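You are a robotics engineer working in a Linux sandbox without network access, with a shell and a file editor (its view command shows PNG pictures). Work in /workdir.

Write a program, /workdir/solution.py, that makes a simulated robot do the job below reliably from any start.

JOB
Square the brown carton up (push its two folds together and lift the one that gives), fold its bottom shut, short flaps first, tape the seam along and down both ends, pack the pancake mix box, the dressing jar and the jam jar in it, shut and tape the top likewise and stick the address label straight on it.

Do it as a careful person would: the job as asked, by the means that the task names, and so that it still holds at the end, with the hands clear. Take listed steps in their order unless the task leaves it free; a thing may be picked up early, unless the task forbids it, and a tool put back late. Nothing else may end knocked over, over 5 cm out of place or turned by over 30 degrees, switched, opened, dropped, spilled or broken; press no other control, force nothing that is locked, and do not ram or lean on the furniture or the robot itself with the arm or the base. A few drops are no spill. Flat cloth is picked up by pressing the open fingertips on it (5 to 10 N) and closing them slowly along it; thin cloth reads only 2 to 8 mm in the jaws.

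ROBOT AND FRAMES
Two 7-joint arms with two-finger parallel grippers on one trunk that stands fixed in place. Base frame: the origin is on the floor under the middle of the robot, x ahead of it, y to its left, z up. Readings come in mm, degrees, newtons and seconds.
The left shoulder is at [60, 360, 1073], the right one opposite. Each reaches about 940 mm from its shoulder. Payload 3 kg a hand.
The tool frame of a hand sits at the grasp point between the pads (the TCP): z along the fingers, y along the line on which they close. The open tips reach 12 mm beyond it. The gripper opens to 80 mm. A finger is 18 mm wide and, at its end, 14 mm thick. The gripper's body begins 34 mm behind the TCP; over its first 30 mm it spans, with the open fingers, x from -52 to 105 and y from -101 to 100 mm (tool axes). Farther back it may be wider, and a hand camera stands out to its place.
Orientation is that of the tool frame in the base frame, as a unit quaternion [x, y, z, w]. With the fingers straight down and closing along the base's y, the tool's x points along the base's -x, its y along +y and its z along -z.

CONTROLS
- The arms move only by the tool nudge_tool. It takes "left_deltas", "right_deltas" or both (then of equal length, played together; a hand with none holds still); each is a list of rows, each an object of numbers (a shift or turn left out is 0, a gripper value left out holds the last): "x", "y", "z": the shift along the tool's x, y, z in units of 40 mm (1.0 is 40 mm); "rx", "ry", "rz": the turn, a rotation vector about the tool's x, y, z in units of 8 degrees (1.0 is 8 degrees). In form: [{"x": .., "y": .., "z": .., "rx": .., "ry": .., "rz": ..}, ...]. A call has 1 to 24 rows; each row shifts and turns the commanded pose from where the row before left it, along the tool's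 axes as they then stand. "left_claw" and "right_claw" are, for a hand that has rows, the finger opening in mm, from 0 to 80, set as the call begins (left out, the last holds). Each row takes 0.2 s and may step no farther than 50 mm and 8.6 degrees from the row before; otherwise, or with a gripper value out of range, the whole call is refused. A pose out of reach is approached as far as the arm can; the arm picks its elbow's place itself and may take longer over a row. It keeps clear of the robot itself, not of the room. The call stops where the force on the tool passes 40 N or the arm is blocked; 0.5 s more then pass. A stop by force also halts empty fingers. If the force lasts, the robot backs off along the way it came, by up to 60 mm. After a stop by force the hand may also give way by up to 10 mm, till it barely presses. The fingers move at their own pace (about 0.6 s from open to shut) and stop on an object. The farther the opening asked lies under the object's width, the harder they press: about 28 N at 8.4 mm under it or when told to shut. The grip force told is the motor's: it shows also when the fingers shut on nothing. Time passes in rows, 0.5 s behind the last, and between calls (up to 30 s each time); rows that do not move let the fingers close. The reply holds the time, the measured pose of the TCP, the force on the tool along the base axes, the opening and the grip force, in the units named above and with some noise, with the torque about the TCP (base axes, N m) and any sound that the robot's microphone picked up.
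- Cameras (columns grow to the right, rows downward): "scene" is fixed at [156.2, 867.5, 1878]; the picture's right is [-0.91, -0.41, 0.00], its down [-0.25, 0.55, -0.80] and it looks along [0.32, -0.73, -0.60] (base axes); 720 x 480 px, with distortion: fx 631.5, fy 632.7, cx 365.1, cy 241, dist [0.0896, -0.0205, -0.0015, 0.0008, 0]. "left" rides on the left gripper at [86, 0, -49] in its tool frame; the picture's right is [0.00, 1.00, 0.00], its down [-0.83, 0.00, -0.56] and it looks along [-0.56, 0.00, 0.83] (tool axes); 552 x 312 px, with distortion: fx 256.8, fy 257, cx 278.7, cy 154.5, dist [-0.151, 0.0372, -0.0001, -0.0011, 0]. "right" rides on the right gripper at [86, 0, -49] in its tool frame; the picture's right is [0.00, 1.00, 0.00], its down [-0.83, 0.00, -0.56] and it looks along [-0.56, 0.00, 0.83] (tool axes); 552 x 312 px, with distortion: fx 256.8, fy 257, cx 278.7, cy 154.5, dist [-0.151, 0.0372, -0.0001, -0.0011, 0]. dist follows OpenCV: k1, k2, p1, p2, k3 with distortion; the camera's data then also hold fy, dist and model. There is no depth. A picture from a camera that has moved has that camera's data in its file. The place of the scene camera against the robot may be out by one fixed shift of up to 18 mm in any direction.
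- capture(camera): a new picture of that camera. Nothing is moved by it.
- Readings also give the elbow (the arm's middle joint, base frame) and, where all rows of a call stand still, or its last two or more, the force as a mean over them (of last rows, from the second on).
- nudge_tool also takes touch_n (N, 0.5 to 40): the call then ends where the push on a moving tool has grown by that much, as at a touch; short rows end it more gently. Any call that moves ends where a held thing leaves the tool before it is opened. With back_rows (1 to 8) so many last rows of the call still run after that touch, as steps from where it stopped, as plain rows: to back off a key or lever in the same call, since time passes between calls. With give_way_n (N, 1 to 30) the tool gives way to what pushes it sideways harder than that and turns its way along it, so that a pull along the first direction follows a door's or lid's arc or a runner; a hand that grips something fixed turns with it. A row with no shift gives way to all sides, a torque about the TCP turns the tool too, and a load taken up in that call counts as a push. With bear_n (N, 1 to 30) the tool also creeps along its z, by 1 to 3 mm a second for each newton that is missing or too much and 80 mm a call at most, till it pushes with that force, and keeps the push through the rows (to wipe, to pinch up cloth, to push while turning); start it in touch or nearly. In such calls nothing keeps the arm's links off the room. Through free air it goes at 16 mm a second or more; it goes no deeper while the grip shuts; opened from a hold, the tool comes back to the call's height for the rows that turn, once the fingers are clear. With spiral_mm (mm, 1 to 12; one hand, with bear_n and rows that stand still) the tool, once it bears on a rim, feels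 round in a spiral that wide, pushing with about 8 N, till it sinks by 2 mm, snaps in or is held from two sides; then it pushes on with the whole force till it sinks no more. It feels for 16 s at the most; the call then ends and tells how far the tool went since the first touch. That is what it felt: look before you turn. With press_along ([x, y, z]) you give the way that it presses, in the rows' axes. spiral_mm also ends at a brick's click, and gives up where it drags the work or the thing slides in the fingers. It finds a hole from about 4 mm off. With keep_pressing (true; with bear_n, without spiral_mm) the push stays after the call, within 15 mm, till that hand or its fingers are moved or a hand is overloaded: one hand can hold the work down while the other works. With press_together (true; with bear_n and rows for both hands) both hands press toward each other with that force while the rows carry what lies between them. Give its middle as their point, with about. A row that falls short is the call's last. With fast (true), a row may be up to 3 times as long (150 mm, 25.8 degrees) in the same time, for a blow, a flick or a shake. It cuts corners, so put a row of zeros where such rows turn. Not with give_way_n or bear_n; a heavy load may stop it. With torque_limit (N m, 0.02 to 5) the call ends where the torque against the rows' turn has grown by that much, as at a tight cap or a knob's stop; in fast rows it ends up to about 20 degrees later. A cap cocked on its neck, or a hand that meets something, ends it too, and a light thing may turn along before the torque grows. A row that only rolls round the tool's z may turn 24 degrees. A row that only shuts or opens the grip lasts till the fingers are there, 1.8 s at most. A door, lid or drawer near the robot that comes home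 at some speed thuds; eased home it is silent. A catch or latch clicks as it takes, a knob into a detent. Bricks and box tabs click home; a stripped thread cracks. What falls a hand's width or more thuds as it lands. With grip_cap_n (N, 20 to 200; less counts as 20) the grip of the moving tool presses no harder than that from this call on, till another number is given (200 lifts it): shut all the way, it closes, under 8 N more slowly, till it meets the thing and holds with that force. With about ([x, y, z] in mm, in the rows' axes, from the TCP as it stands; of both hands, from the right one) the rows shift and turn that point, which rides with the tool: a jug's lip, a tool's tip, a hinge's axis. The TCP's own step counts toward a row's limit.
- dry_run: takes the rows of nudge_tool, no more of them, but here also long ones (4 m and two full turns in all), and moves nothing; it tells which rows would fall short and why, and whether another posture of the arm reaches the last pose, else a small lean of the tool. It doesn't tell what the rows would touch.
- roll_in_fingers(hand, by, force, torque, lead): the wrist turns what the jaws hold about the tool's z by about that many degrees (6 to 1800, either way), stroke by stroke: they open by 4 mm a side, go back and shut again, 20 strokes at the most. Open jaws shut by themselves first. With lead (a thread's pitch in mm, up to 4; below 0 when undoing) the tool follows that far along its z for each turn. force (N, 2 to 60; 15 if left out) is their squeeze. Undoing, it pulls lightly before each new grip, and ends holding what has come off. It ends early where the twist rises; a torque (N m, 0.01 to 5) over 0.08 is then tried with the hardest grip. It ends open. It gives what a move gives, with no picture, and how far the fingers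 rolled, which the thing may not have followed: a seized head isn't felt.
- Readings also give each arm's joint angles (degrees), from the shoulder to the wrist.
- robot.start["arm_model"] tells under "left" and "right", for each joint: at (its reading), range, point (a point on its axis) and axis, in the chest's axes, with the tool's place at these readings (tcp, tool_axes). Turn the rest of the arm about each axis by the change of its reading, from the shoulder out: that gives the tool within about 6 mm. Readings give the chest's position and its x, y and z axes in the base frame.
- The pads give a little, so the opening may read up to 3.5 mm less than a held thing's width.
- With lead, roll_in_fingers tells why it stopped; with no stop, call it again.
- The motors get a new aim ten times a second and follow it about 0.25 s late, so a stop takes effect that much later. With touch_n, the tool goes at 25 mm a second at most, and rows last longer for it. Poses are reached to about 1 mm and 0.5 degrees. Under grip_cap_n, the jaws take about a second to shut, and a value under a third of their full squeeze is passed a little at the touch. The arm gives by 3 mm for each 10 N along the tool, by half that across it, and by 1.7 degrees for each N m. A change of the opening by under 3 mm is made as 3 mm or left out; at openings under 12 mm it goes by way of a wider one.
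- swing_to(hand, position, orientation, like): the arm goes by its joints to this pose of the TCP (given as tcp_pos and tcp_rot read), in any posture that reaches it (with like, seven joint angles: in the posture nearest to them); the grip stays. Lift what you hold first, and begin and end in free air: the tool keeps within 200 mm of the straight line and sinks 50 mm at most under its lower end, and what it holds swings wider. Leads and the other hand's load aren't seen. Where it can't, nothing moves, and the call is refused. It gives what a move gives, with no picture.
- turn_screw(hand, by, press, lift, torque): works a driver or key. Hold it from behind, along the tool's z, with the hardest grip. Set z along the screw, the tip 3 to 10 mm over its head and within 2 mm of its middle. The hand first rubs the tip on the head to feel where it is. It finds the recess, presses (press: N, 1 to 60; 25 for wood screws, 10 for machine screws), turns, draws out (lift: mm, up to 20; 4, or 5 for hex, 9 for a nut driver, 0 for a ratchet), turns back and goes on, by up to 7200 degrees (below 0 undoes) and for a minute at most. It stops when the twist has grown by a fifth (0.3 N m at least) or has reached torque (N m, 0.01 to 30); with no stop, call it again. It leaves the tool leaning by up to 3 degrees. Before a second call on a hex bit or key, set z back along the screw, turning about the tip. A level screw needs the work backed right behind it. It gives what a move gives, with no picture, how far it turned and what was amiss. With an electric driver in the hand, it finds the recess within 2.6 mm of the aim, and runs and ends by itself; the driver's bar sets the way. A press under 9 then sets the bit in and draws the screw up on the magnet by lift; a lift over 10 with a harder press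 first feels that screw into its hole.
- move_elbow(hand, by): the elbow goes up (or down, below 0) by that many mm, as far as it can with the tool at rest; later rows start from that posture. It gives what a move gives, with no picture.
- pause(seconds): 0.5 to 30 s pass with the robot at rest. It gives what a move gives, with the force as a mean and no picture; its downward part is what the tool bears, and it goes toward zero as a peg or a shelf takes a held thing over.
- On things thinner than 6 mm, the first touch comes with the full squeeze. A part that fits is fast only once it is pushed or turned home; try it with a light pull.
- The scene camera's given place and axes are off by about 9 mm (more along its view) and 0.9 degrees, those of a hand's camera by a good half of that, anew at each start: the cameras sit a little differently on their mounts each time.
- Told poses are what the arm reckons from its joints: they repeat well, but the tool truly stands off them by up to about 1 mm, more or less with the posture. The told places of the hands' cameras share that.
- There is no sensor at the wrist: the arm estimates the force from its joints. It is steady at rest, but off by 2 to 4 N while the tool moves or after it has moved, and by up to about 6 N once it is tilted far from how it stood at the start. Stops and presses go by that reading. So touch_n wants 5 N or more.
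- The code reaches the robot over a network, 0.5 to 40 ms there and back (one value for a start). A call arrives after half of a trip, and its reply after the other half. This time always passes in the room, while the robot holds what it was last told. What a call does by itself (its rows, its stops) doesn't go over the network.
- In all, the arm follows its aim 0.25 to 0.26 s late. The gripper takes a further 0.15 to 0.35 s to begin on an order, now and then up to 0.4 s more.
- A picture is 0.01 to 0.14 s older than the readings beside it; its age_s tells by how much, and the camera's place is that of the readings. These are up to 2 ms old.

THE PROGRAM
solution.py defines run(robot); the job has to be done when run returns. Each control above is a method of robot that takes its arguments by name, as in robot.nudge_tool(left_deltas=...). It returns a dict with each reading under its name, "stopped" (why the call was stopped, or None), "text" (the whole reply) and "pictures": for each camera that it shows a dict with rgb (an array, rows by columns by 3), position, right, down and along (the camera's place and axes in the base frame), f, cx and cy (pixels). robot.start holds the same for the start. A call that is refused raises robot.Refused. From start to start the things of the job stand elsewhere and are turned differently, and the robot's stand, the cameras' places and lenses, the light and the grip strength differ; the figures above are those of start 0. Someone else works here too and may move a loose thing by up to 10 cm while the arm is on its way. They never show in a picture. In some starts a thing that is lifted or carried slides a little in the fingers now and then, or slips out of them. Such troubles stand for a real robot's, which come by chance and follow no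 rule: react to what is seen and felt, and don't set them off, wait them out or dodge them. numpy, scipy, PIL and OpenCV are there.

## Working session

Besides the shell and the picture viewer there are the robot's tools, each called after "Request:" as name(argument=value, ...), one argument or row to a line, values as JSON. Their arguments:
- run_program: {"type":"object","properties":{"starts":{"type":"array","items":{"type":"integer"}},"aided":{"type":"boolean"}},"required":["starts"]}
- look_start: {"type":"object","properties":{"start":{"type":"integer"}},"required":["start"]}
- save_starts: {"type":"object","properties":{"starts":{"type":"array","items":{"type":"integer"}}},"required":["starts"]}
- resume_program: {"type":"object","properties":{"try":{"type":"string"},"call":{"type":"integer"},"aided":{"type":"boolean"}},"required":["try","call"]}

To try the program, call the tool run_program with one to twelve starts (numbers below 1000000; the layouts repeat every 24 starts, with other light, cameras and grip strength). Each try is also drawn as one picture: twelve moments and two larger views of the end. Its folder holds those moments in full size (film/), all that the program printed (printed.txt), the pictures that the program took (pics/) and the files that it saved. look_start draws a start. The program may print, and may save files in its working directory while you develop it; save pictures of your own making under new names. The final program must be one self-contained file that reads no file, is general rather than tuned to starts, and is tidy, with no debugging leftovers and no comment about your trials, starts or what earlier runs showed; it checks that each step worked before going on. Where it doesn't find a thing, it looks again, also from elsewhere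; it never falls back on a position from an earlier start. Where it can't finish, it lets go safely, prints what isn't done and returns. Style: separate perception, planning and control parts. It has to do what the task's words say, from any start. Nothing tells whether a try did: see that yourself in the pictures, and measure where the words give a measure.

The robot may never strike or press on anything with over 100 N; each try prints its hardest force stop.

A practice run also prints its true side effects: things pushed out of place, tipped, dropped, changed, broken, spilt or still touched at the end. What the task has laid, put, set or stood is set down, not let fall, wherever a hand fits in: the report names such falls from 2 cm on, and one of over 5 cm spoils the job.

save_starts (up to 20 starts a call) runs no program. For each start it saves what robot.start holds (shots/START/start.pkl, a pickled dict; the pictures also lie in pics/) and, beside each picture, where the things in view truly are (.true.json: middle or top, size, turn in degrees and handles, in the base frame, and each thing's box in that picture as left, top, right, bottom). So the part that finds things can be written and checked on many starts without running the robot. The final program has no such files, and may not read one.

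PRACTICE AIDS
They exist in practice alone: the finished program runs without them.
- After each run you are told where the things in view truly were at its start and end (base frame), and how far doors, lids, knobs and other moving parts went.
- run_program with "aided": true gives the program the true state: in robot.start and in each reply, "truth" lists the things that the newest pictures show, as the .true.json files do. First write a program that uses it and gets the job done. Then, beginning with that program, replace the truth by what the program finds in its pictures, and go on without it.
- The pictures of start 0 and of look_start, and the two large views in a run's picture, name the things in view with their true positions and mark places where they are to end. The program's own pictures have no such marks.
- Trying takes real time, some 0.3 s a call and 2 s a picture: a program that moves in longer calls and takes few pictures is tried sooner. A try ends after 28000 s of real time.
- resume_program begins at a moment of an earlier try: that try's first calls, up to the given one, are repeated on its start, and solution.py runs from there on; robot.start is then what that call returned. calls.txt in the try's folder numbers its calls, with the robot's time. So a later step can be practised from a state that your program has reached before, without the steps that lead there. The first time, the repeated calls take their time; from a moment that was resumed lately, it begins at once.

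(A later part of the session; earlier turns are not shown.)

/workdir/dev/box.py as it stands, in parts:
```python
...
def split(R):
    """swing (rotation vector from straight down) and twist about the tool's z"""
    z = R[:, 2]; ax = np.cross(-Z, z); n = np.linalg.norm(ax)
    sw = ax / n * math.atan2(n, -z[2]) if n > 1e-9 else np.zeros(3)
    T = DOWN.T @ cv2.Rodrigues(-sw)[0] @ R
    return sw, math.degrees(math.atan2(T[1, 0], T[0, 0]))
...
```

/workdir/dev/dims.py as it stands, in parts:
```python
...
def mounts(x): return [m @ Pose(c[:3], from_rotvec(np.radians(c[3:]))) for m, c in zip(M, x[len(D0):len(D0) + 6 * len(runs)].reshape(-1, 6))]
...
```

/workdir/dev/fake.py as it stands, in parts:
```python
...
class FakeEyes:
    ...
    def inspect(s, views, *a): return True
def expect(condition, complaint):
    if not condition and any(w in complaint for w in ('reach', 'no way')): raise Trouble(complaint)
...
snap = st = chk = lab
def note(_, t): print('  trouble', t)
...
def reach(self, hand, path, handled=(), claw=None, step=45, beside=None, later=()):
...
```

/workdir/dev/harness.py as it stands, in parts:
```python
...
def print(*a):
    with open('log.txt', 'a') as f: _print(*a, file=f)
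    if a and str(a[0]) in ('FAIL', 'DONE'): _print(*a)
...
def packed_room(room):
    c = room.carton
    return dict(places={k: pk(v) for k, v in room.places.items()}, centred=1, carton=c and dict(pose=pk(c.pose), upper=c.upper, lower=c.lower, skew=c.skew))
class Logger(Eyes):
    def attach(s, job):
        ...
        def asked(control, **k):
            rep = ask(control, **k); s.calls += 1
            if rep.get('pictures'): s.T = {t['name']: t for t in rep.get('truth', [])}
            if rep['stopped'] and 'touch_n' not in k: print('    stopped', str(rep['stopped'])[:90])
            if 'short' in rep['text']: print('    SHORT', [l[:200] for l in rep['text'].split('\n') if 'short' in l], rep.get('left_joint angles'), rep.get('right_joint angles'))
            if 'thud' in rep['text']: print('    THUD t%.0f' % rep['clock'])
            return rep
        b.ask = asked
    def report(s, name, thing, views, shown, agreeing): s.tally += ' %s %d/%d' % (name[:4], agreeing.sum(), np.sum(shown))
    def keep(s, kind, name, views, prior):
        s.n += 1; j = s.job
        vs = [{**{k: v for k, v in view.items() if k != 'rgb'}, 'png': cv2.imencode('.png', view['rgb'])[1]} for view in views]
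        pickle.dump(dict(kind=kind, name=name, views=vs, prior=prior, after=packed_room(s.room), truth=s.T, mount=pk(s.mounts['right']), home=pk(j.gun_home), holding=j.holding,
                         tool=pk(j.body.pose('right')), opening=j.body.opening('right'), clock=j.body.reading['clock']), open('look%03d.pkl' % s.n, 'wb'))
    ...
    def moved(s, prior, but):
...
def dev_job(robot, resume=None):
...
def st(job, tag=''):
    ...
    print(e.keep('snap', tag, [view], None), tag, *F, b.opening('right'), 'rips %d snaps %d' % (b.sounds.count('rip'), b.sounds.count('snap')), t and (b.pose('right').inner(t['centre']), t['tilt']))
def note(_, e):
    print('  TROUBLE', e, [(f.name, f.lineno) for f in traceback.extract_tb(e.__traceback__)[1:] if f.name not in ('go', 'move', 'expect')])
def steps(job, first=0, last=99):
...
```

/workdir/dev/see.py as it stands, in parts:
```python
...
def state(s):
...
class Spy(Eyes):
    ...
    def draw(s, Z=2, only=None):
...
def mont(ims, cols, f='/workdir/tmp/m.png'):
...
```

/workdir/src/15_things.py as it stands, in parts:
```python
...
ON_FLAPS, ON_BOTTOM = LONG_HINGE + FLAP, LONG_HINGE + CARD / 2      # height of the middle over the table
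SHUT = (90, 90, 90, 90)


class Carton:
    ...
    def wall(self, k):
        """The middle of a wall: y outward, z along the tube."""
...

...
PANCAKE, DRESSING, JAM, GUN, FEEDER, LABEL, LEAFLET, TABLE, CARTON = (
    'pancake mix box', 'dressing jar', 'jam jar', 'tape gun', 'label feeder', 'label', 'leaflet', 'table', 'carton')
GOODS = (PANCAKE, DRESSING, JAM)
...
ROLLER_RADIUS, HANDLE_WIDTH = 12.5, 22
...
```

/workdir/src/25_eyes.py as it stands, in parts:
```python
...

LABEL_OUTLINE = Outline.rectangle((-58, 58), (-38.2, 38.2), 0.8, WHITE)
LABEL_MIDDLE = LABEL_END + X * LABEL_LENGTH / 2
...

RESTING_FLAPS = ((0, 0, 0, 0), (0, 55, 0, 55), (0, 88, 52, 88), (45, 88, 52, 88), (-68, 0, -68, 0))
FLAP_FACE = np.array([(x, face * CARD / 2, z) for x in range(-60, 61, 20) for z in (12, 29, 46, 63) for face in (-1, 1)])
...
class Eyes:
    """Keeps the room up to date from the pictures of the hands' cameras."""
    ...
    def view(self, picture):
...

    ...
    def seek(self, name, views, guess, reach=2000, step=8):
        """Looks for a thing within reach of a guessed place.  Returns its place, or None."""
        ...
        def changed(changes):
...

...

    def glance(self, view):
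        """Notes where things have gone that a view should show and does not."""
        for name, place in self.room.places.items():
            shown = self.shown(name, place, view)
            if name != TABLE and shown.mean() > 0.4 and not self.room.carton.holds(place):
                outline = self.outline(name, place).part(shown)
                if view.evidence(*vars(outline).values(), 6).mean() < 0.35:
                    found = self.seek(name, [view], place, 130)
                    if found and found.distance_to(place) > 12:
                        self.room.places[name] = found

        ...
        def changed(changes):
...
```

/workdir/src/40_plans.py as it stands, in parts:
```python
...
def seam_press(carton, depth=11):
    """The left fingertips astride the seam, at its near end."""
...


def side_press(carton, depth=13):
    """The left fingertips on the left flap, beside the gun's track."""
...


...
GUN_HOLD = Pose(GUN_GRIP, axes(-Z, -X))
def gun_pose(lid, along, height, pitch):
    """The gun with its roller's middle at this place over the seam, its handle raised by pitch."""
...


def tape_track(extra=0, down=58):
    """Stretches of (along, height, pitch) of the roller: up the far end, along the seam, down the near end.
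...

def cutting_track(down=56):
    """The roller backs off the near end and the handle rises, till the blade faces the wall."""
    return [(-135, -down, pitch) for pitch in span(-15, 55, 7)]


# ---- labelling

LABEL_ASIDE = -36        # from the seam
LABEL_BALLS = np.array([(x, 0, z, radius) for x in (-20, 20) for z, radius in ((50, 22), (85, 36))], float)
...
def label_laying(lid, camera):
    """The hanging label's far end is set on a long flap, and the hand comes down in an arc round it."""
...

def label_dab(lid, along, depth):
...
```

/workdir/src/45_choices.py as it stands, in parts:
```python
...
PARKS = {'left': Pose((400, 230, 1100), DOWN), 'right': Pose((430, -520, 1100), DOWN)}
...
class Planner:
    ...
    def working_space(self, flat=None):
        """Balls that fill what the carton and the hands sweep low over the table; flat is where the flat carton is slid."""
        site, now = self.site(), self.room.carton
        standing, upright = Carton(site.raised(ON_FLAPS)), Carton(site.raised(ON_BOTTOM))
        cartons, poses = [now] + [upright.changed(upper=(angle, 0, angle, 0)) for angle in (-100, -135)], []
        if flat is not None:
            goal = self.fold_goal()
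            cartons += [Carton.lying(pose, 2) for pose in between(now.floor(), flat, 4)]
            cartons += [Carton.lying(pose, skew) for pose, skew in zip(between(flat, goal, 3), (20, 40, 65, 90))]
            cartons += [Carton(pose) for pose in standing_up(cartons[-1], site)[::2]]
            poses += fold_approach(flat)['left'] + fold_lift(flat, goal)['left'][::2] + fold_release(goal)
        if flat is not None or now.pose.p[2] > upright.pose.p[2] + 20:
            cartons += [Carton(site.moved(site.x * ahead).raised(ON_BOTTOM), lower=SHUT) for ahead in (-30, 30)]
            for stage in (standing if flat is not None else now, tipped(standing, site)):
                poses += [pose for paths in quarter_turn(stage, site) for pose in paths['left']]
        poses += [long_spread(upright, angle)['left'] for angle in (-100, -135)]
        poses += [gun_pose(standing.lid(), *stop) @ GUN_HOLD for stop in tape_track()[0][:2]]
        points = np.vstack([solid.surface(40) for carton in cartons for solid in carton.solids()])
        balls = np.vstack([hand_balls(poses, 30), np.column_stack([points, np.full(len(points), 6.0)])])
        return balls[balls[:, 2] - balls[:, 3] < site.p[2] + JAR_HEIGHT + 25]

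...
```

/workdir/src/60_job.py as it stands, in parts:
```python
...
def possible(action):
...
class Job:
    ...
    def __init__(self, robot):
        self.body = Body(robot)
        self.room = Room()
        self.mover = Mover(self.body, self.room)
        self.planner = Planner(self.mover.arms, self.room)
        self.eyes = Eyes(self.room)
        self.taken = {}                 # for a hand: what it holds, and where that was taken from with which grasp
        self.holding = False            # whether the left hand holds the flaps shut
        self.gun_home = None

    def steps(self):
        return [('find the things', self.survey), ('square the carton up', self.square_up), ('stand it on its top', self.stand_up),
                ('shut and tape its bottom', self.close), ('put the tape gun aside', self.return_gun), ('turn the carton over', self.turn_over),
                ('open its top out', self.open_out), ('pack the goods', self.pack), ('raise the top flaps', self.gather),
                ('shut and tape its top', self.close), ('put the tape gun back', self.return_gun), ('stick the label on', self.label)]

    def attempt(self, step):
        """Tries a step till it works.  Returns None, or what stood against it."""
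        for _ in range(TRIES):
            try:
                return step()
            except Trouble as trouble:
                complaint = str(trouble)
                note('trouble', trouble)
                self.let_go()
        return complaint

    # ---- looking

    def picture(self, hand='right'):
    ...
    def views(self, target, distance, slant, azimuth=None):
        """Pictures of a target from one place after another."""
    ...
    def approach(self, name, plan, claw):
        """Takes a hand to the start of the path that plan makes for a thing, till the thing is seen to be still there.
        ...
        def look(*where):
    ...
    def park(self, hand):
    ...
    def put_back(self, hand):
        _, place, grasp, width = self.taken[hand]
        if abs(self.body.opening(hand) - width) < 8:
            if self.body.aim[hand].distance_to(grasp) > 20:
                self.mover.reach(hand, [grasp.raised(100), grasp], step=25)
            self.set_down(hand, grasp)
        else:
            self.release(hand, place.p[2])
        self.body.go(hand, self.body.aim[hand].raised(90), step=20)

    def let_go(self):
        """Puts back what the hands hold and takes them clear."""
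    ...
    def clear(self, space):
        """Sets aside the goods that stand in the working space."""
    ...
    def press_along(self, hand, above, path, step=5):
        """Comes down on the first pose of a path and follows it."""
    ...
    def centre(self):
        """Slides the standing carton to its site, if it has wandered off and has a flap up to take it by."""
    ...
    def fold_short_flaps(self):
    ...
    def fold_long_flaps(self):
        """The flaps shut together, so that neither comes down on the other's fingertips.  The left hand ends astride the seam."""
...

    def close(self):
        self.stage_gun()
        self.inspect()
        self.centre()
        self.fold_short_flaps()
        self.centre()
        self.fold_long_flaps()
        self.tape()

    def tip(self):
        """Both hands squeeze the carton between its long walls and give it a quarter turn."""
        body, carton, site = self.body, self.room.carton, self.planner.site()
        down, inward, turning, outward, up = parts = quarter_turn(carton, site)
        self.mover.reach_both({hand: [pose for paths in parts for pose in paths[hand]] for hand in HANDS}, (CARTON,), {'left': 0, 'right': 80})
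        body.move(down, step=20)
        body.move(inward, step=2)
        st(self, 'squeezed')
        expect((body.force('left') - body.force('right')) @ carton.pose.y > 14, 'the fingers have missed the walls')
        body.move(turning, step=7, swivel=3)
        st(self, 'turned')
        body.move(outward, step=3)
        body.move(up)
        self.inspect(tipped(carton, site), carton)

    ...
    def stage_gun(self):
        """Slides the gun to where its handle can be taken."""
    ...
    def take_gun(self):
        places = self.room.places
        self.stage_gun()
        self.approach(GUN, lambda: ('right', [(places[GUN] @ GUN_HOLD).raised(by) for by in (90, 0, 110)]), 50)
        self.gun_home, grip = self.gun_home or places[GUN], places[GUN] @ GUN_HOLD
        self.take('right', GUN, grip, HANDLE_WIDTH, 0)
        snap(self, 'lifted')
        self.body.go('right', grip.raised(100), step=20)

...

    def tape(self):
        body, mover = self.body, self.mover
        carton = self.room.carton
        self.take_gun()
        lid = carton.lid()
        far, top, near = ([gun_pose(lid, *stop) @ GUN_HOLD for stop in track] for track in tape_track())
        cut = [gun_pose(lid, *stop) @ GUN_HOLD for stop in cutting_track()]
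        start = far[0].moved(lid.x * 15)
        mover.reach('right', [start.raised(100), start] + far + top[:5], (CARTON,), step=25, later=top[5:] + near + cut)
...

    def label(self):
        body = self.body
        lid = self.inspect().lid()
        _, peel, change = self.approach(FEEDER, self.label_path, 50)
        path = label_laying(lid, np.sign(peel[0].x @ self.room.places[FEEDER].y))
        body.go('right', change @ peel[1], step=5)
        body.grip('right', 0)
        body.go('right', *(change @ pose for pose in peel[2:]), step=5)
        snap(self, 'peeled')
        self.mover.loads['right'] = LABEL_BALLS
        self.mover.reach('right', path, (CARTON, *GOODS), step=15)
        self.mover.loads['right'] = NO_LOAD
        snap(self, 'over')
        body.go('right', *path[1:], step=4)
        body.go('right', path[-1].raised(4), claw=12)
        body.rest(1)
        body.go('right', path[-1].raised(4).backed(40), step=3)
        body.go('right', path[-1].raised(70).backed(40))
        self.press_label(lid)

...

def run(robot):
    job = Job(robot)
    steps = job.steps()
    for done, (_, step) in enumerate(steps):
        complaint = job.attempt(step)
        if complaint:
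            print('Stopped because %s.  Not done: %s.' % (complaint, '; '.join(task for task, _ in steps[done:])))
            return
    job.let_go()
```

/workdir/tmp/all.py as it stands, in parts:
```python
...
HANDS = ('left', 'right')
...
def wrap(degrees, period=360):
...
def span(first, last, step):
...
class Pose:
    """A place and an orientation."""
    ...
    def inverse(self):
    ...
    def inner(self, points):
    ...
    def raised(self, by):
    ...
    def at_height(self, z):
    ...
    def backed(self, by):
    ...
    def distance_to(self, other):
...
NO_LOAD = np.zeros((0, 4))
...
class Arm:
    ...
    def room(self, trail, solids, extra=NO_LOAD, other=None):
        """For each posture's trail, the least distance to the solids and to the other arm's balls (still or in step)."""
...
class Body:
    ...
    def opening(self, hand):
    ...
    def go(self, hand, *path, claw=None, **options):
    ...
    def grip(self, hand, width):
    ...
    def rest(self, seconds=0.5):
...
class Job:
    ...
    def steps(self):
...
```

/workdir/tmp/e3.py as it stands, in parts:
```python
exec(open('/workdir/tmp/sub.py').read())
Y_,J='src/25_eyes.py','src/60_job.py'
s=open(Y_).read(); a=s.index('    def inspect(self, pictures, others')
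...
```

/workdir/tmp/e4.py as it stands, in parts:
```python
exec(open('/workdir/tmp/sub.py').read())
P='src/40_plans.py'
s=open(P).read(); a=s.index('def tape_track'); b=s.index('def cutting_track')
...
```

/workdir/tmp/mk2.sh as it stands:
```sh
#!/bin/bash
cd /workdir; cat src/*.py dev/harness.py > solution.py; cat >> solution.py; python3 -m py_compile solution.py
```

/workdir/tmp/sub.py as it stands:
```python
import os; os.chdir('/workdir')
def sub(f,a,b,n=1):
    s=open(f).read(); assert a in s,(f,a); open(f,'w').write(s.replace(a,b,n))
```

```bash
cd /workdir && cat > tmp/e1.py <<'E'
exec(open('/workdir/tmp/sub.py').read())
J='src/60_job.py'
s=open(J).read()
a=s.index("    def tape(self):"); b=s.index("    # ---- labelling")
s=s[:a]+'''    def roll_tape(self, far, top, near):
        """Runs the roller over the carton.  Returns how often tape was heard to rip off the roll on each stretch."""
        body, carton, rips = self.body, self.room.carton, []
        ahead, aside = carton.pose.x, side_press(carton)
        body.sounds.clear()
        self.press_along('right', [far[0].moved(ahead * 20), far[0].moved(ahead * 12)], far, step=3)
        rips.append(body.sounds.count('rip'))
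        snap(self, 'far')
        body.go('right', *top[:5], step=4)
        body.go('left', body.aim['left'].raised(19), step=5)
        body.go('left', body.aim['left'].moved(carton.pose.y * 40 + Z * 30), aside.raised(39), claw=40)
        self.press_along('left', [aside.raised(18)], [aside] * 2)
        body.go('right', *top[5:], step=5, swivel=2)
        rips.append(body.sounds.count('rip') - sum(rips))
        snap(self, 'top')
        body.go('right', *near, step=3, swivel=3)
        return rips + [body.sounds.count('rip') - sum(rips)]

    def cut_tape(self, cut):
        body, box = self.body, self.room.carton.pose
        body.go('right', *cut, step=6, swivel=3)
        for ahead in range(8, 26, 2):
            if 'snap' not in body.sounds:
                body.go('right', cut[-1].moved(box.x * ahead), step=2)
        note('cut', ahead)
        body.go('right', cut[-1].moved(-box.x * 25), step=5)
        body.go('right', cut[-1].moved(-box.x * 25 - box.y * 170).at_height(1080), step=20)
        expect('snap' in body.sounds, 'the tape is not cut')

    def tape(self):
        """Lays one strip.  After a strip that has not stuck everywhere, the next is pressed on harder."""
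        body, lid = self.body, self.room.carton.lid()
        self.take_gun()
        far, top, near, cut = taping(lid)
        start = far[0].moved(lid.x * 20)
        self.mover.reach('right', [start.raised(100), start] + far + top[:5], (CARTON,), step=25, later=top[5:] + near + cut)
        sunk = self.eyes.gun_sinking(self.picture())
        note('sunk', sunk)
        expect(abs(body.opening('right') - HANDLE_WIDTH) < 5 and sunk < 16, 'the tape gun has slipped in the fingers')
        *tracks, cut = taping(lid, max(0, sunk - 1), 2.5 * self.poor_strips)
        rips = self.roll_tape(*tracks)
        note('rips', rips)
        snap(self, 'near')
        self.cut_tape(cut)
        body.go('left', body.aim['left'].moved(lid.y * 30 + Z * 60))
        self.holding = False
        self.park('left')
        self.put_back('right')
        self.poor_strips = 0 if rips[0] >= 3 and rips[2] >= 2 and sum(rips) >= 16 else self.poor_strips + 1
        expect(not self.poor_strips and self.inspect().upper == SHUT, 'the tape has not stuck all along the seam and down both ends')

'''+s[b:]
open(J,'w').write(s)
sub(J,"""        self.gun_home = None

""","""        self.gun_home = None
        self.poor_strips = 0

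""")
sub(J,"""                self.let_go()
        return complaint
""","""                self.let_go()
                if self.taken:
                    break
        return complaint
""")
sub(J,"""            if self.body.aim[hand].distance_to(grasp) > 20:
                self.mover.reach(hand, [grasp.raised(100), grasp], step=25)
""","""            if self.body.aim[hand].distance_to(grasp) > 20:
                self.mover.reach(hand, [grasp.raised(100), grasp], step=25)
""")
a="""        self.holding = False
        body.rest()
        for hand in ('right', 'left'):
            if hand in self.taken:
                possible(lambda: self.put_back(hand))
            elif body.aim[hand].p[2] < PARKS[hand].p[2] - 30:
                possible(lambda: body.go(hand, body.aim[hand].backed(30).raised(15), body.aim[hand].backed(30).raised(90),
                                         claw=max(30, body.opening(hand)), step=10))
        for hand in HANDS:
            possible(lambda: self.park(hand))
"""
b="""        self.holding = False
        body.rest()
        for hand in ('right', 'left'):
            pose = body.aim[hand]
            if hand not in self.taken and pose.p[2] < PARKS[hand].p[2] - 30:
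                possible(lambda: body.go(hand, pose.backed(30).raised(15), pose.backed(30).raised(90), claw=max(30, body.opening(hand)), step=10))
            elif hand in self.taken and pose.distance_to(self.taken[hand][2]) > 20:
                possible(lambda: body.go(hand, pose.at_height(min(pose.p[2] + 130, max(pose.p[2], PARKS[hand].p[2]))), step=10))
        for hand in sorted(HANDS, key=lambda hand: hand in self.taken):
            if hand not in self.taken or possible(lambda: self.put_back(hand)):
                possible(lambda: self.park(hand))
"""
sub(J,a,b)
sub(J,"""        self.stage_gun()
        self.inspect()
        self.centre()
        self.fold_short_flaps()
        self.centre()
        self.fold_long_flaps()
        self.tape()
""","""        self.stage_gun()
        carton = self.room.carton
        if self.inspect(carton, carton.changed(upper=SPRUNG)).upper == SHUT:
            self.hold_seam()
        else:
            self.centre()
            self.fold_short_flaps()
            self.centre()
            self.fold_long_flaps()
        self.tape()
""")
sub(J,"""    def close(self):
""","""    def hold_seam(self):
        press = seam_press(self.room.carton)
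        self.park('right')
        self.mover.reach('left', [press.raised(70), press], (CARTON,), 30, later=[side_press(self.room.carton)])
        self.press_along('left', [press.raised(18)], [press] * 2)
        self.holding = True

    def close(self):
""")
sub(J,"""        st(self, 'squeezed')
""","")
sub(J,"""        st(self, 'turned')
""","")
sub(J,"""        snap(self, 'lifted')
""","")
a=open(J).read(); i=a.index("    def label(self):"); j=a.index("def run(robot):")
a=a[:i]+'''    def find_label(self):
        """Where the label lies on the lid, in the lid's frame; or None."""
        lid = self.inspect().lid()
        for picture in itertools.islice(self.views(lid.p, 260, 15), 3):
            place = self.eyes.seek(LABEL, [self.eyes.view(picture)], lid @ Pose((0, LABEL_ASIDE, 0)), 80, 6)
            if place:
                return lid.inverse() @ place
        return None

    def lay_label(self):
        body, lid = self.body, self.room.carton.lid()
        _, peel, change = self.approach(FEEDER, self.label_path, 50)
        path = label_laying(lid, np.sign(peel[0].x @ self.room.places[FEEDER].y))
        body.go('right', change @ peel[1], step=5)
        body.grip('right', 0)
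        body.go('right', *(change @ pose for pose in peel[2:]), step=5)
        self.mover.loads['right'] = LABEL_BALLS
        try:
            self.mover.reach('right', path, (CARTON, *GOODS), step=15)
        finally:
            self.mover.loads['right'] = NO_LOAD
        snap(self, 'over')
        body.go('right', *path[1:], step=4)
        body.go('right', path[-1].raised(4), claw=12)
        body.rest(1)
        body.go('right', path[-1].raised(4).backed(40), step=3)
        body.go('right', path[-1].raised(70).backed(40))

    def press_label(self):
        lid, stops = self.room.carton.lid(), span(48, -48, 16)
        self.mover.reach('right', [label_dab(lid, stops[0], -50), label_dab(lid, stops[-1], 0)], (CARTON,), 24)
        for along in stops:
            self.press_along('right', [label_dab(lid, along, -8)], [label_dab(lid, along, depth) for depth in (5, 5, -8)])
        self.body.go('right', label_dab(lid, stops[-1], -80))

    def label(self):
        if self.find_label() is None:
            self.lay_label()
        self.press_label()
        place = self.find_label()
        note('label', place and (place.p, place.yaw))
        expect(place is not None, 'the label is not on the carton')
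        expect(abs(wrap(place.yaw, 180)) < 10, 'the label is askew')


'''+a[j:]
open(J,'w').write(a)
P='src/40_plans.py'
sub(P,"""def cutting_track(down=56):
    \"\"\"The roller backs off the near end and the handle rises, till the blade faces the wall.\"\"\"
    return [(-135, -down, pitch) for pitch in span(-15, 55, 7)]
""","""def taping(lid, sunk=0, extra=0):
    \"\"\"The hand's paths along the three stretches and for the cut, with a gun that has sunk so far out of the fingers.

    For the cut the roller backs off the near end and the handle rises, till the blade faces the wall.\"\"\"
    tracks = *tape_track(extra), [(-135, -56, pitch) for pitch in span(-15, 55, 7)]
    return [[gun_pose(lid, *stop) @ GUN_HOLD.raised(sunk) for stop in track] for track in tracks]
""")
sub('src/45_choices.py',"poses += [gun_pose(standing.lid(), *stop) @ GUN_HOLD for stop in tape_track()[0][:2]]","poses += taping(standing.lid())[0][:2]")
sub('src/15_things.py',"SHUT = (90, 90, 90, 90)\n","SHUT, SPRUNG = (90, 90, 90, 90), (45, 88, 52, 88)      # the flaps' angles when shut, and when let go without tape\n")
Ey='src/25_eyes.py'
sub(Ey,"(45, 88, 52, 88), (-68","SPRUNG, (-68")
sub(Ey,"""    def glance(self, view):""","""    def gun_sinking(self, picture):
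        \"\"\"How far the gun has slid out of the fingers: its handle passes right under the camera and narrows as it goes.\"\"\"
        red, green, blue = cv2.split(cv2.blur(picture['rgb'][20:60, 130:-130].astype(np.float32), (3, 3)))
        width = np.median([np.ptp(np.flatnonzero(row)) if row.any() else 0 for row in red > 1.7 * np.maximum(green, blue)])
        return picture['f'] * (HANDLE_WIDTH - 1) / (width + 1) - HANDLE_DEPTH + self.mounts['right'].p[2]

    def glance(self, view):""")
sub(Ey,"LABEL_OUTLINE = ","HANDLE_DEPTH = 33          # before the camera, when the gun is held\nLABEL_OUTLINE = ")
H='dev/harness.py'
sub(H,"""def note(_, e):
""","""def note(tag, e):
    if tag != 'trouble': return print('  NOTE', tag, e)
""")
sub(H,"""            if 'thud' in rep['text']: print('    THUD t%.0f' % rep['clock'])
""","""            if 'thud' in rep['text']: print('    THUD t%.0f' % rep['clock'])
            elif any(l.startswith('heard') and 'rip' not in l for l in rep['text'].split('\\n')): print('    heard t%.0f' % rep['clock'], [l[:100] for l in rep['text'].split('\\n') if l.startswith('heard')])
""")
E
python3 tmp/e1.py; sed -n 1,200p dev/fake.py; ls runs/074_start22 | tail -8
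```

```text
"""kinematic stand-in: python3 dev/fake.py layout [steps]"""
import sys, glob, pickle, json, time, traceback
exec(compile(''.join(open(f).read() for f in sorted(glob.glob('/workdir/src/*.py'))), '/workdir/tmp/all.py', 'exec'))
open('/workdir/tmp/all.py', 'w').write(''.join(open(f).read() for f in sorted(glob.glob('/workdir/src/*.py'))))
np.set_printoptions(precision=0, suppress=True, linewidth=200)
class Fake:
    class Refused(Exception): pass
    def __init__(s, layout):
        s.start = d = pickle.load(open(f'/workdir/shots/{layout}/start.pkl', 'rb'))
        chest = Pose(d['chest position'], np.array(d['chest axes'], float).T)
        s.arms = {h: Arm(d['arm_model'][h], chest) for h in HANDS}
        s.q = {h: np.array([d[h + '_joint angles']], float) for h in HANDS}; s.w = {h: 80. for h in HANDS}
        s.cmd = {h: s.pose(h) for h in HANDS}; s.t = 0; s.calls = 0; s.reset(); s.start.update(s.reply())
    def reset(s): s.margin = {h: (99, 0) for h in HANDS}; s.gap = 999; s.room = {h: (999, '') for h in HANDS}; s.swings = 0
    def pose(s, h): p, R, *_ = s.arms[h].chain(s.q[h]); return Pose(p[0], R[0])
    def reply(s):
        r = dict(stopped=None, text='heard: snap', clock=s.t); s.calls += 1
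        for h in HANDS:
            P = s.pose(h); v = to_rotvec(P.R); a = np.linalg.norm(v) + 1e-12
            r.update({h + '_tcp_pos': P.p, h + '_tcp_rot': [*(v / a * math.sin(a / 2)), math.cos(a / 2)], h + '_contact_force': [0, 0, 0], h + '_width': s.w[h], h + '_joint angles': s.q[h][0]})
        return r
    def watch(s):
        B = {h: s.arms[h].balls(s.q[h], s.job.mover.loads[h]) for h in HANDS}
        (a, ra), (b, rb) = B['left'], B['right']
        D = np.linalg.norm(a[0][:, None] - b[0][None], axis=2) - ra[:, None] - rb[None]
        if D.min() < s.gap: s.gap = D.min(); s.where = [f.lineno for f in traceback.extract_stack() if f.filename.endswith('all.py')][:2], [int(i) for i in np.unravel_index(D.argmin(), D.shape)]
        for h in HANDS:
            m = np.minimum(s.q[h] - s.arms[h].limits[:, 0], s.arms[h].limits[:, 1] - s.q[h])[0]; s.margin[h] = min(s.margin[h], (round(m.min()), int(m.argmin()) + 1))
            n = 6 + len(HAND_BALLS)
            for name, P in s.job.room.places.items():
                s.room[h] = min(s.room[h], (round(float(clearance(B[h][0][0][:n], [x.placed(P) for x in SHAPES[name]], B[h][1][:n]))), name[:5]))
    def nudge_tool(s, **k):
        hs = [h for h in HANDS if h + '_deltas' in k]
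        for h in hs: s.w[h] = k.get(h + '_claw', s.w[h])
        for i in range(len(k[hs[0] + '_deltas'])):
            for h in hs:
                r = k[h + '_deltas'][i]; g = lambda n: r.get(n, 0)
                s.cmd[h] = s.cmd[h] @ Pose(vec(g('x'), g('y'), g('z')) * 40, from_rotvec(np.radians(vec(g('rx'), g('ry'), g('rz')) * 8)))
                for _ in range(3): s.q[h] = np.clip(s.arms[h].nearer(s.q[h], s.cmd[h])[0], s.arms[h].limits[:, 0] - [0, 0, 0, 6, 0, 0, 0], s.arms[h].limits[:, 1])
            s.t += 0.2
            if i % 2 == 0 or i == len(k[hs[0] + '_deltas']) - 1: s.watch()
        s.t += 0.6; return s.reply()
    def swing_to(s, hand, position, orientation, like):
        *ax, w = orientation; n = np.linalg.norm(ax) + 1e-12
        s.cmd[hand] = Pose(position, from_rotvec(np.array(ax) / n * 2 * math.atan2(n, w))); s.q[hand] = np.array([like]); s.t += 4; s.swings += 1; return s.reply()
    def dry_run(s, **k): return dict(text='')
    def pause(s, seconds): s.t += seconds; return s.reply()
    def capture(s, camera): return dict(s.reply(), pictures={camera: {}})
def truth(layout):
    T = {}
    for f in glob.glob(f'/workdir/shots/{layout}/pics/*true.json') + glob.glob(f'/workdir/runs/005_start{layout}/truth.json') + glob.glob(f'/workdir/dev/truth{layout}.json'):
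        d = json.load(open(f))
        for t in d if isinstance(d, list) else d['things']: T[t['name']] = t
    return T
class FakeEyes:
    def __init__(s, room, layout): s.room, s.layout = room, layout
    def survey(s, views):
        T = truth(s.layout); P = s.room.places
        P.update({TABLE: Pose((792, -331, 740)), LEAFLET: Pose((971, -120, 740)), GUN: Pose.upright((917, -606, 740), 90)})
        L = T['address label']; P[FEEDER] = Pose.upright(vec(*L['centre'][:2], 740) + heading(L['yaw'] + 90) * 26, L['yaw'] + 90)
        for n, k in [(GUN, 'red tape gun'), (LEAFLET, LEAFLET)] + [(g, g) for g in GOODS]:
            if k in T: P[n] = Pose.upright((*T[k]['centre'][:2], 740), 0 if 'jar' in n else T[k]['yaw'] + 90 * (n == LEAFLET))
        t = T['brown carton inside']; s.room.carton = Carton.lying(Pose.upright(vec(*t['top'][:2], 740) + heading(t['yaw'] + 90) * 45, t['yaw'] + 90), 2)
        return True
    def calibrate(s, views): s.n = len(views)
    def locate(s, name, view): return True
    def inspect(s, views, *a): return True
def expect(condition, complaint):
    if not condition and any(w in complaint for w in ('reach', 'no way')): raise Trouble(complaint)
def lab(*a): pass
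snap = st = chk = lab
def note(_, t): print('  trouble', t)
def why(job, hand, path, handled=(), extra=NO_LOAD, q=None):
    arm = job.mover.arms[hand]; q = arm.postures(path[0]) if q is None else q
    if not len(q): print('   no posture at', path[0].p); return
    trail, margin = arm.follow(q, path)
    for i in np.argsort(-margin)[:3]:
        tr = trail[:, i]; m = np.minimum(tr - arm.limits[:, 0], arm.limits[:, 1] - tr); k, j = np.unravel_index(m.argmin(), m.shape)
        mid, rad = arm.balls(tr, extra); out = []
        things = {n: [x.placed(P) for x in SHAPES[n]] for n, P in job.room.places.items()}; things[CARTON] = job.room.carton.solids()
        for n, S in things.items():
            if n in handled: continue
            d = np.min([(x.distance(mid) - rad)[:, :len(rad) - len(extra) * x.support] for x in S if not x.support or len(S) == 1] or [np.full((1, 1), 999)], axis=0) if n != TABLE else (S[0].distance(mid) - rad)[:, :len(rad) - len(extra)]
            a, b = np.unravel_index(d.argmin(), d.shape)
            if d.min() < 15: out.append('%s %.0f step %d ball %d' % (n, d.min(), a, b))
        print('   q', q[i], 'arm %.0f' % arm.room(tr[:, None], [], extra, job.mover.other_arm(hand))[0], 'margin %.0f j%d at %d/%d' % (margin[i], j + 1, k, len(tr)), out)
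_reach = Mover.reach
def reach(self, hand, path, handled=(), claw=None, step=45, beside=None, later=()):
    try: return _reach(self, hand, path, handled, claw, step, beside, later)
    except Trouble:
        job = self.body.robot.job; ex = np.vstack([self.loads[hand], finger_balls(self.body.opening(hand))])
        if len(path) > 1 or '-v' in sys.argv:
            print('  no way', hand, self.body.aim[hand].p, '->', path[0].p, 'other gap', len(self.arms[hand].postures(path[0])) and self.arms[hand].room(self.arms[hand].postures(path[0])[None], [], ex, self.other_arm(hand)).max(initial=-999)); why(job, hand, list(path), handled, ex); why(job, hand, list(path)[:1] * 2, (), ex)
            if '-v' in sys.argv:
                R = Routes(self.arms[hand], self.body.joints(hand), self.body.aim[hand], self.room.solids(), ex, self.other_arm(hand)); print('  from', R.q)
                for hgt in (1040,):
                    lifted, hover = (pose.at_height(max(hgt, pose.p[2])) for pose in (R.start, path[0]))
                    for cr in R.direct(lifted, hover): why(job, hand, [R.start] + cr + list(path), (), ex, R.q)
        raise
Mover.reach = reach
def make(layout):
    robot = Fake(layout); job = robot.job = Job(robot); job.eyes = FakeEyes(job.room, layout); return robot, job
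STEPS = 'survey square_up stand_up close return_gun turn_over open_out pack gather close return_gun label'.split()
_carry = Job.carry
def carry(job, name, plan):
    _carry(job, name, plan); job.body.robot.moves.append(name[0] + ('' if job.room.places[name].p[2] < 742 else '*'))
Job.carry = carry
_take = Job.take
def take(job, hand, name, grasp, width, claw):
    _take(job, hand, name, grasp, width, claw); job.body.robot.w[hand] = width
Job.take = take
def save(job, layout, k):
    r = job.body.robot; pk = lambda P: (P.p, P.R); c = job.room.carton
    pickle.dump((r.q, r.w, {h: pk(r.cmd[h]) for h in HANDS}, {n: pk(P) for n, P in job.room.places.items()}, c and (pk(c.pose), c.upper, c.lower, c.skew), job.gun_home and pk(job.gun_home), job.holding), open(f'/workdir/tmp/st/{layout}_{k}.pkl', 'wb'))
def load(layout, k):
    r, job = make(layout); r.q, r.w, cmd, places, c, home, job.holding = pickle.load(open(f'/workdir/tmp/st/{layout}_{k}.pkl', 'rb'))
    r.cmd = {h: Pose(*cmd[h]) for h in HANDS}; job.body.aim = dict(r.cmd); job.body.reading.update(r.reply()); job.gun_home = home and Pose(*home); r.moves = []
    job.room.places.update({n: Pose(*P) for n, P in places.items()}); job.room.carton = c and Carton(Pose(*c[0]), *c[1:]); return r, job
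if __name__ == '__main__':
    quiet = '-q' in sys.argv
    for arg in [a for a in sys.argv[1:] if a[0] != '-']:
        layout, first, last = ([int(a) for a in arg.split(':')] + [0, 99])[:3] if ':' not in arg else ([int(a) for a in arg.split(':')] * 1 + [int(arg.split(':')[1])])[:3]
        robot, job = load(layout, first) if first else make(layout)
        for k, name in list(enumerate(STEPS))[first:last + 1]:
            save(job, layout, k); layout_ = layout
            robot.reset(); t = time.time(); robot.moves = getattr(robot, 'moves', [])
            try: getattr(job, name)()
            except Trouble as e:
                print('%d:%d' % (layout, k), name, 'TROUBLE', e, [(f.name, f.lineno) for f in traceback.extract_tb(e.__traceback__)[1:]]); break
            bad = min(m[0] for m in robot.margin.values()) < 10 or robot.gap < -2 or min(r[0] for r in robot.room.values()) < -1
            if bad or not quiet: print('%d:%d' % (layout, k), '%-9s t%4.0f n%3d cpu%3.0f swings %d gap %3.0f' % (name, robot.t, robot.calls, time.time() - t, robot.swings, robot.gap), *robot.margin.values(), *robot.room.values(), robot.where if robot.gap < 5 else '')
        print(layout, 'end', round(robot.t), robot.calls, *robot.moves)
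look079.pkl
look080.pkl
look081.pkl
look082.pkl
look083.pkl
pics
printed.txt
solution.py
```

```bash
cd /workdir && cat > tmp/e1.py <<'E'
exec(open('/workdir/tmp/sub.py').read())
J='src/60_job.py'
sub(J,"""        if self.find_label() is None:
            self.lay_label()
        self.press_label()
        place = self.find_label()
        note('label', place and (place.p, place.yaw))
        expect(place is not None, 'the label is not on the carton')
""","""        self.inspect()
        if not self.labelled:
            self.lay_label()
            self.labelled = True
        self.press_label()
        place = self.find_label()
        note('label', place and (place.p, place.yaw))
        self.labelled = place is not None
        expect(self.labelled, 'the label is not on the carton')
""")
sub(J,"""        self.poor_strips = 0

""","""        self.poor_strips = 0            # strips of tape on the seam at hand that have not stuck everywhere
        self.labelled = False

""")
sub(J,"""            place = self.eyes.seek(LABEL, [self.eyes.view(picture)], lid @ Pose((0, LABEL_ASIDE, 0)), 80, 6)
""","""            place = self.eyes.seek_label(picture)
""")
sub('src/25_eyes.py',"""    def gun_sinking(self""","""    def seek_label(self, picture):
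        return self.seek(LABEL, [self.view(picture)], self.room.carton.lid() @ Pose((0, LABEL_ASIDE, 0)), 80, 6)

    def gun_sinking(self""")
F='dev/fake.py'
sub(F,"    def inspect(s, views, *a): return True\n","    def inspect(s, views, *a): return True\n    def gun_sinking(s, p): return 0\n    def seek_label(s, p): return s.room.carton.lid()\n")
sub(F,"text='heard: snap'","text='heard: snap rip rip rip rip'")
sub(F,"def note(_, t): print('  trouble', t)","def note(k, t): k == 'trouble' and print('  trouble', t)")
H='dev/harness.py'
sub(H,"    def inspect(s, views, *a):\n","""    def seek_label(s, view):
        s.tally = ''; P = Eyes.seek_label(s, view); t = s.T.get('address label'); lid = s.room.carton.lid()
        print(s.keep('label', LABEL, [view], packed_room(s.room)), s.tally, t and (lid.inner(t['centre']), wrap(t['yaw'] - lid.yaw, 90), t['tilt'])); return P
    def inspect(s, views, *a):
""")
E
python3 tmp/e1.py; cat > tmp/t1.py <<'E'
exec(open('/workdir/dev/see.py').read())
for n in (82,83):
    d=look('runs/074_start22/look%03d.pkl'%n); print(d['kind'])
    e=Spy(state(d['after'])); e.mounts['right']=Pose(*d['mount']); t=time.time(); P=e.seek_label(d['views'][-1]); lid=e.room.carton.lid(); L=d['truth'].get('address label')
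    print(e.log, P and (lid.inner(P.p), P.yaw-lid.yaw), L and (lid.inner(L['centre']), L['yaw']-lid.yaw), time.time()-t)
mont(e.draw(),1)
for f in ('runs/074_start11/look023.pkl','runs/074_start18/look033.pkl','runs/074_start22/look020.pkl','runs/074_start22/look067.pkl','runs/074_start7/look029.pkl','runs/074_start0/look029.pkl'):
    d=look(f); e=Spy(state(d['after'])); e.mounts['right']=Pose(*d['mount']); print(e.gun_sinking(d['views'][0]), Pose(*d['tool']).inner(d['truth']['red tape gun']['centre']))
E
python3 tmp/t1.py; OMP_NUM_THREADS=1 python3 dev/fake.py 11
```

```text
inspect
['labe 42/42'] (array([  0.7, -34.1,   0. ]), 0.02616787543114074) (array([  1.1, -35.9,   0.5]), -89.60239160081657) 0.5737535953521729
inspect
['labe 42/42', 'labe 42/42'] (array([  2.4, -34.9,   0. ]), 0.26726618443715755) (array([  2.9, -36.6,   0.5]), -89.35369752947926) 0.3443644046783447
9.9612746106212 [-45.5  16.8   9.2]
-0.8077467493492989 [-43.1  17.6   0.7]
0.3787153921555797 [-40.3  17.8   0.8]
2.1874460423103796 [-44.2  17.3   1.5]
-0.06749739070262084 [-41.5  17.2   1.2]
-1.8450081737861115 [-41.8  17.6  -1.3]
11:0 survey    t  24 n 15 cpu  1 swings 0 gap 205 (27, 4) (20, 4) (388, 'panca') (194, 'leafl') 
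11:1 square_up t 107 n 50 cpu  3 swings 2 gap  84 (16, 7) (11, 4) (-1, 'table') (18, 'label') 
11:2 stand_up  t 141 n 64 cpu  1 swings 1 gap  90 (21, 4) (14, 4) (87, 'table') (330, 'table') 
11:3 close     t 418 n181 cpu  8 swings 1 gap   6 (20, 4) (11, 4) (104, 'dress') (3, 'tape ') 
11:4 return_gun t 454 n198 cpu  4 swings 0 gap 310 (27, 4) (20, 7) (388, 'panca') (11, 'label') 
11:5 turn_over t 531 n227 cpu  8 swings 2 gap 165 (19, 4) (20, 2) (11, 'table') (23, 'table') 
11:6 open_out  t 585 n256 cpu  1 swings 0 gap  47 (27, 4) (24, 4) (47, 'dress') (22, 'dress') 
11:7 pack      t 698 n322 cpu 10 swings 2 gap  38 (28, 4) (19, 3) (388, 'panca') (4, 'dress') 
11:8 gather    t 727 n334 cpu  1 swings 0 gap 124 (23, 4) (36, 2) (83, 'table') (37, 'label') 
11:9 close     t1010 n451 cpu 19 swings 0 gap   6 (24, 2) (11, 4) (62, 'jam j') (3, 'tape ') 
11:10 return_gun t1048 n468 cpu  5 swings 0 gap 312 (27, 4) (17, 2) (416, 'table') (11, 'label') 
11:11 label     t1137 n518 cpu  2 swings 1 gap 307 (27, 4) (13, 6) (416, 'table') (33, 'label') 
11 end 1137 518 d p* d* j*
```

View /workdir/tmp/m.png

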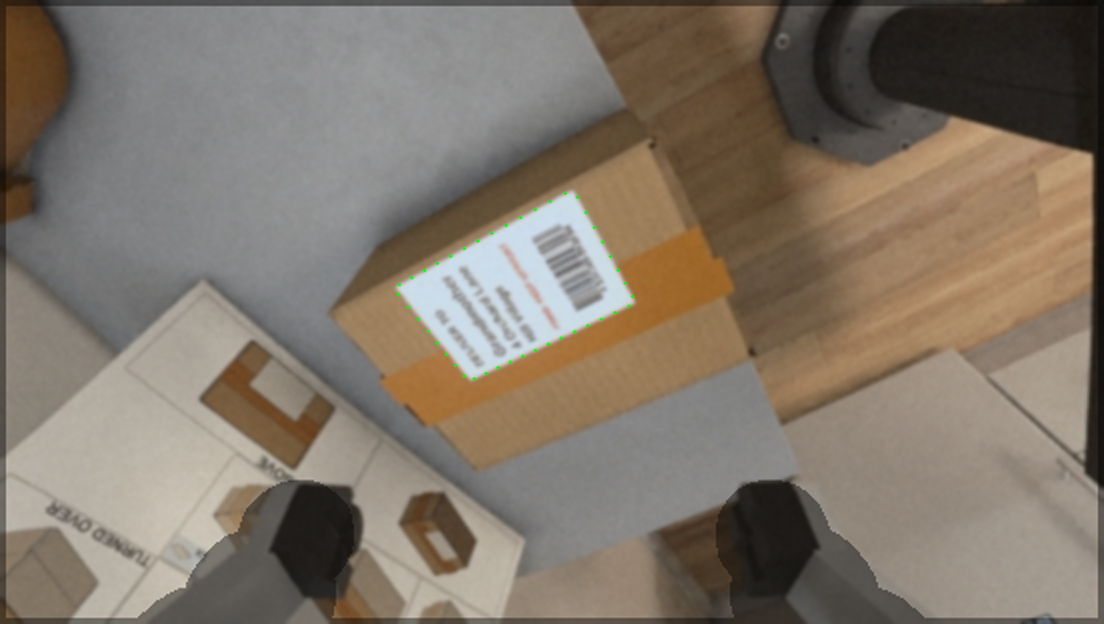

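```bash
cd /workdir && tmp/mk2.sh <<'E'
def run(robot): steps(dev_job(robot))
E
```

```text
(no output)
```

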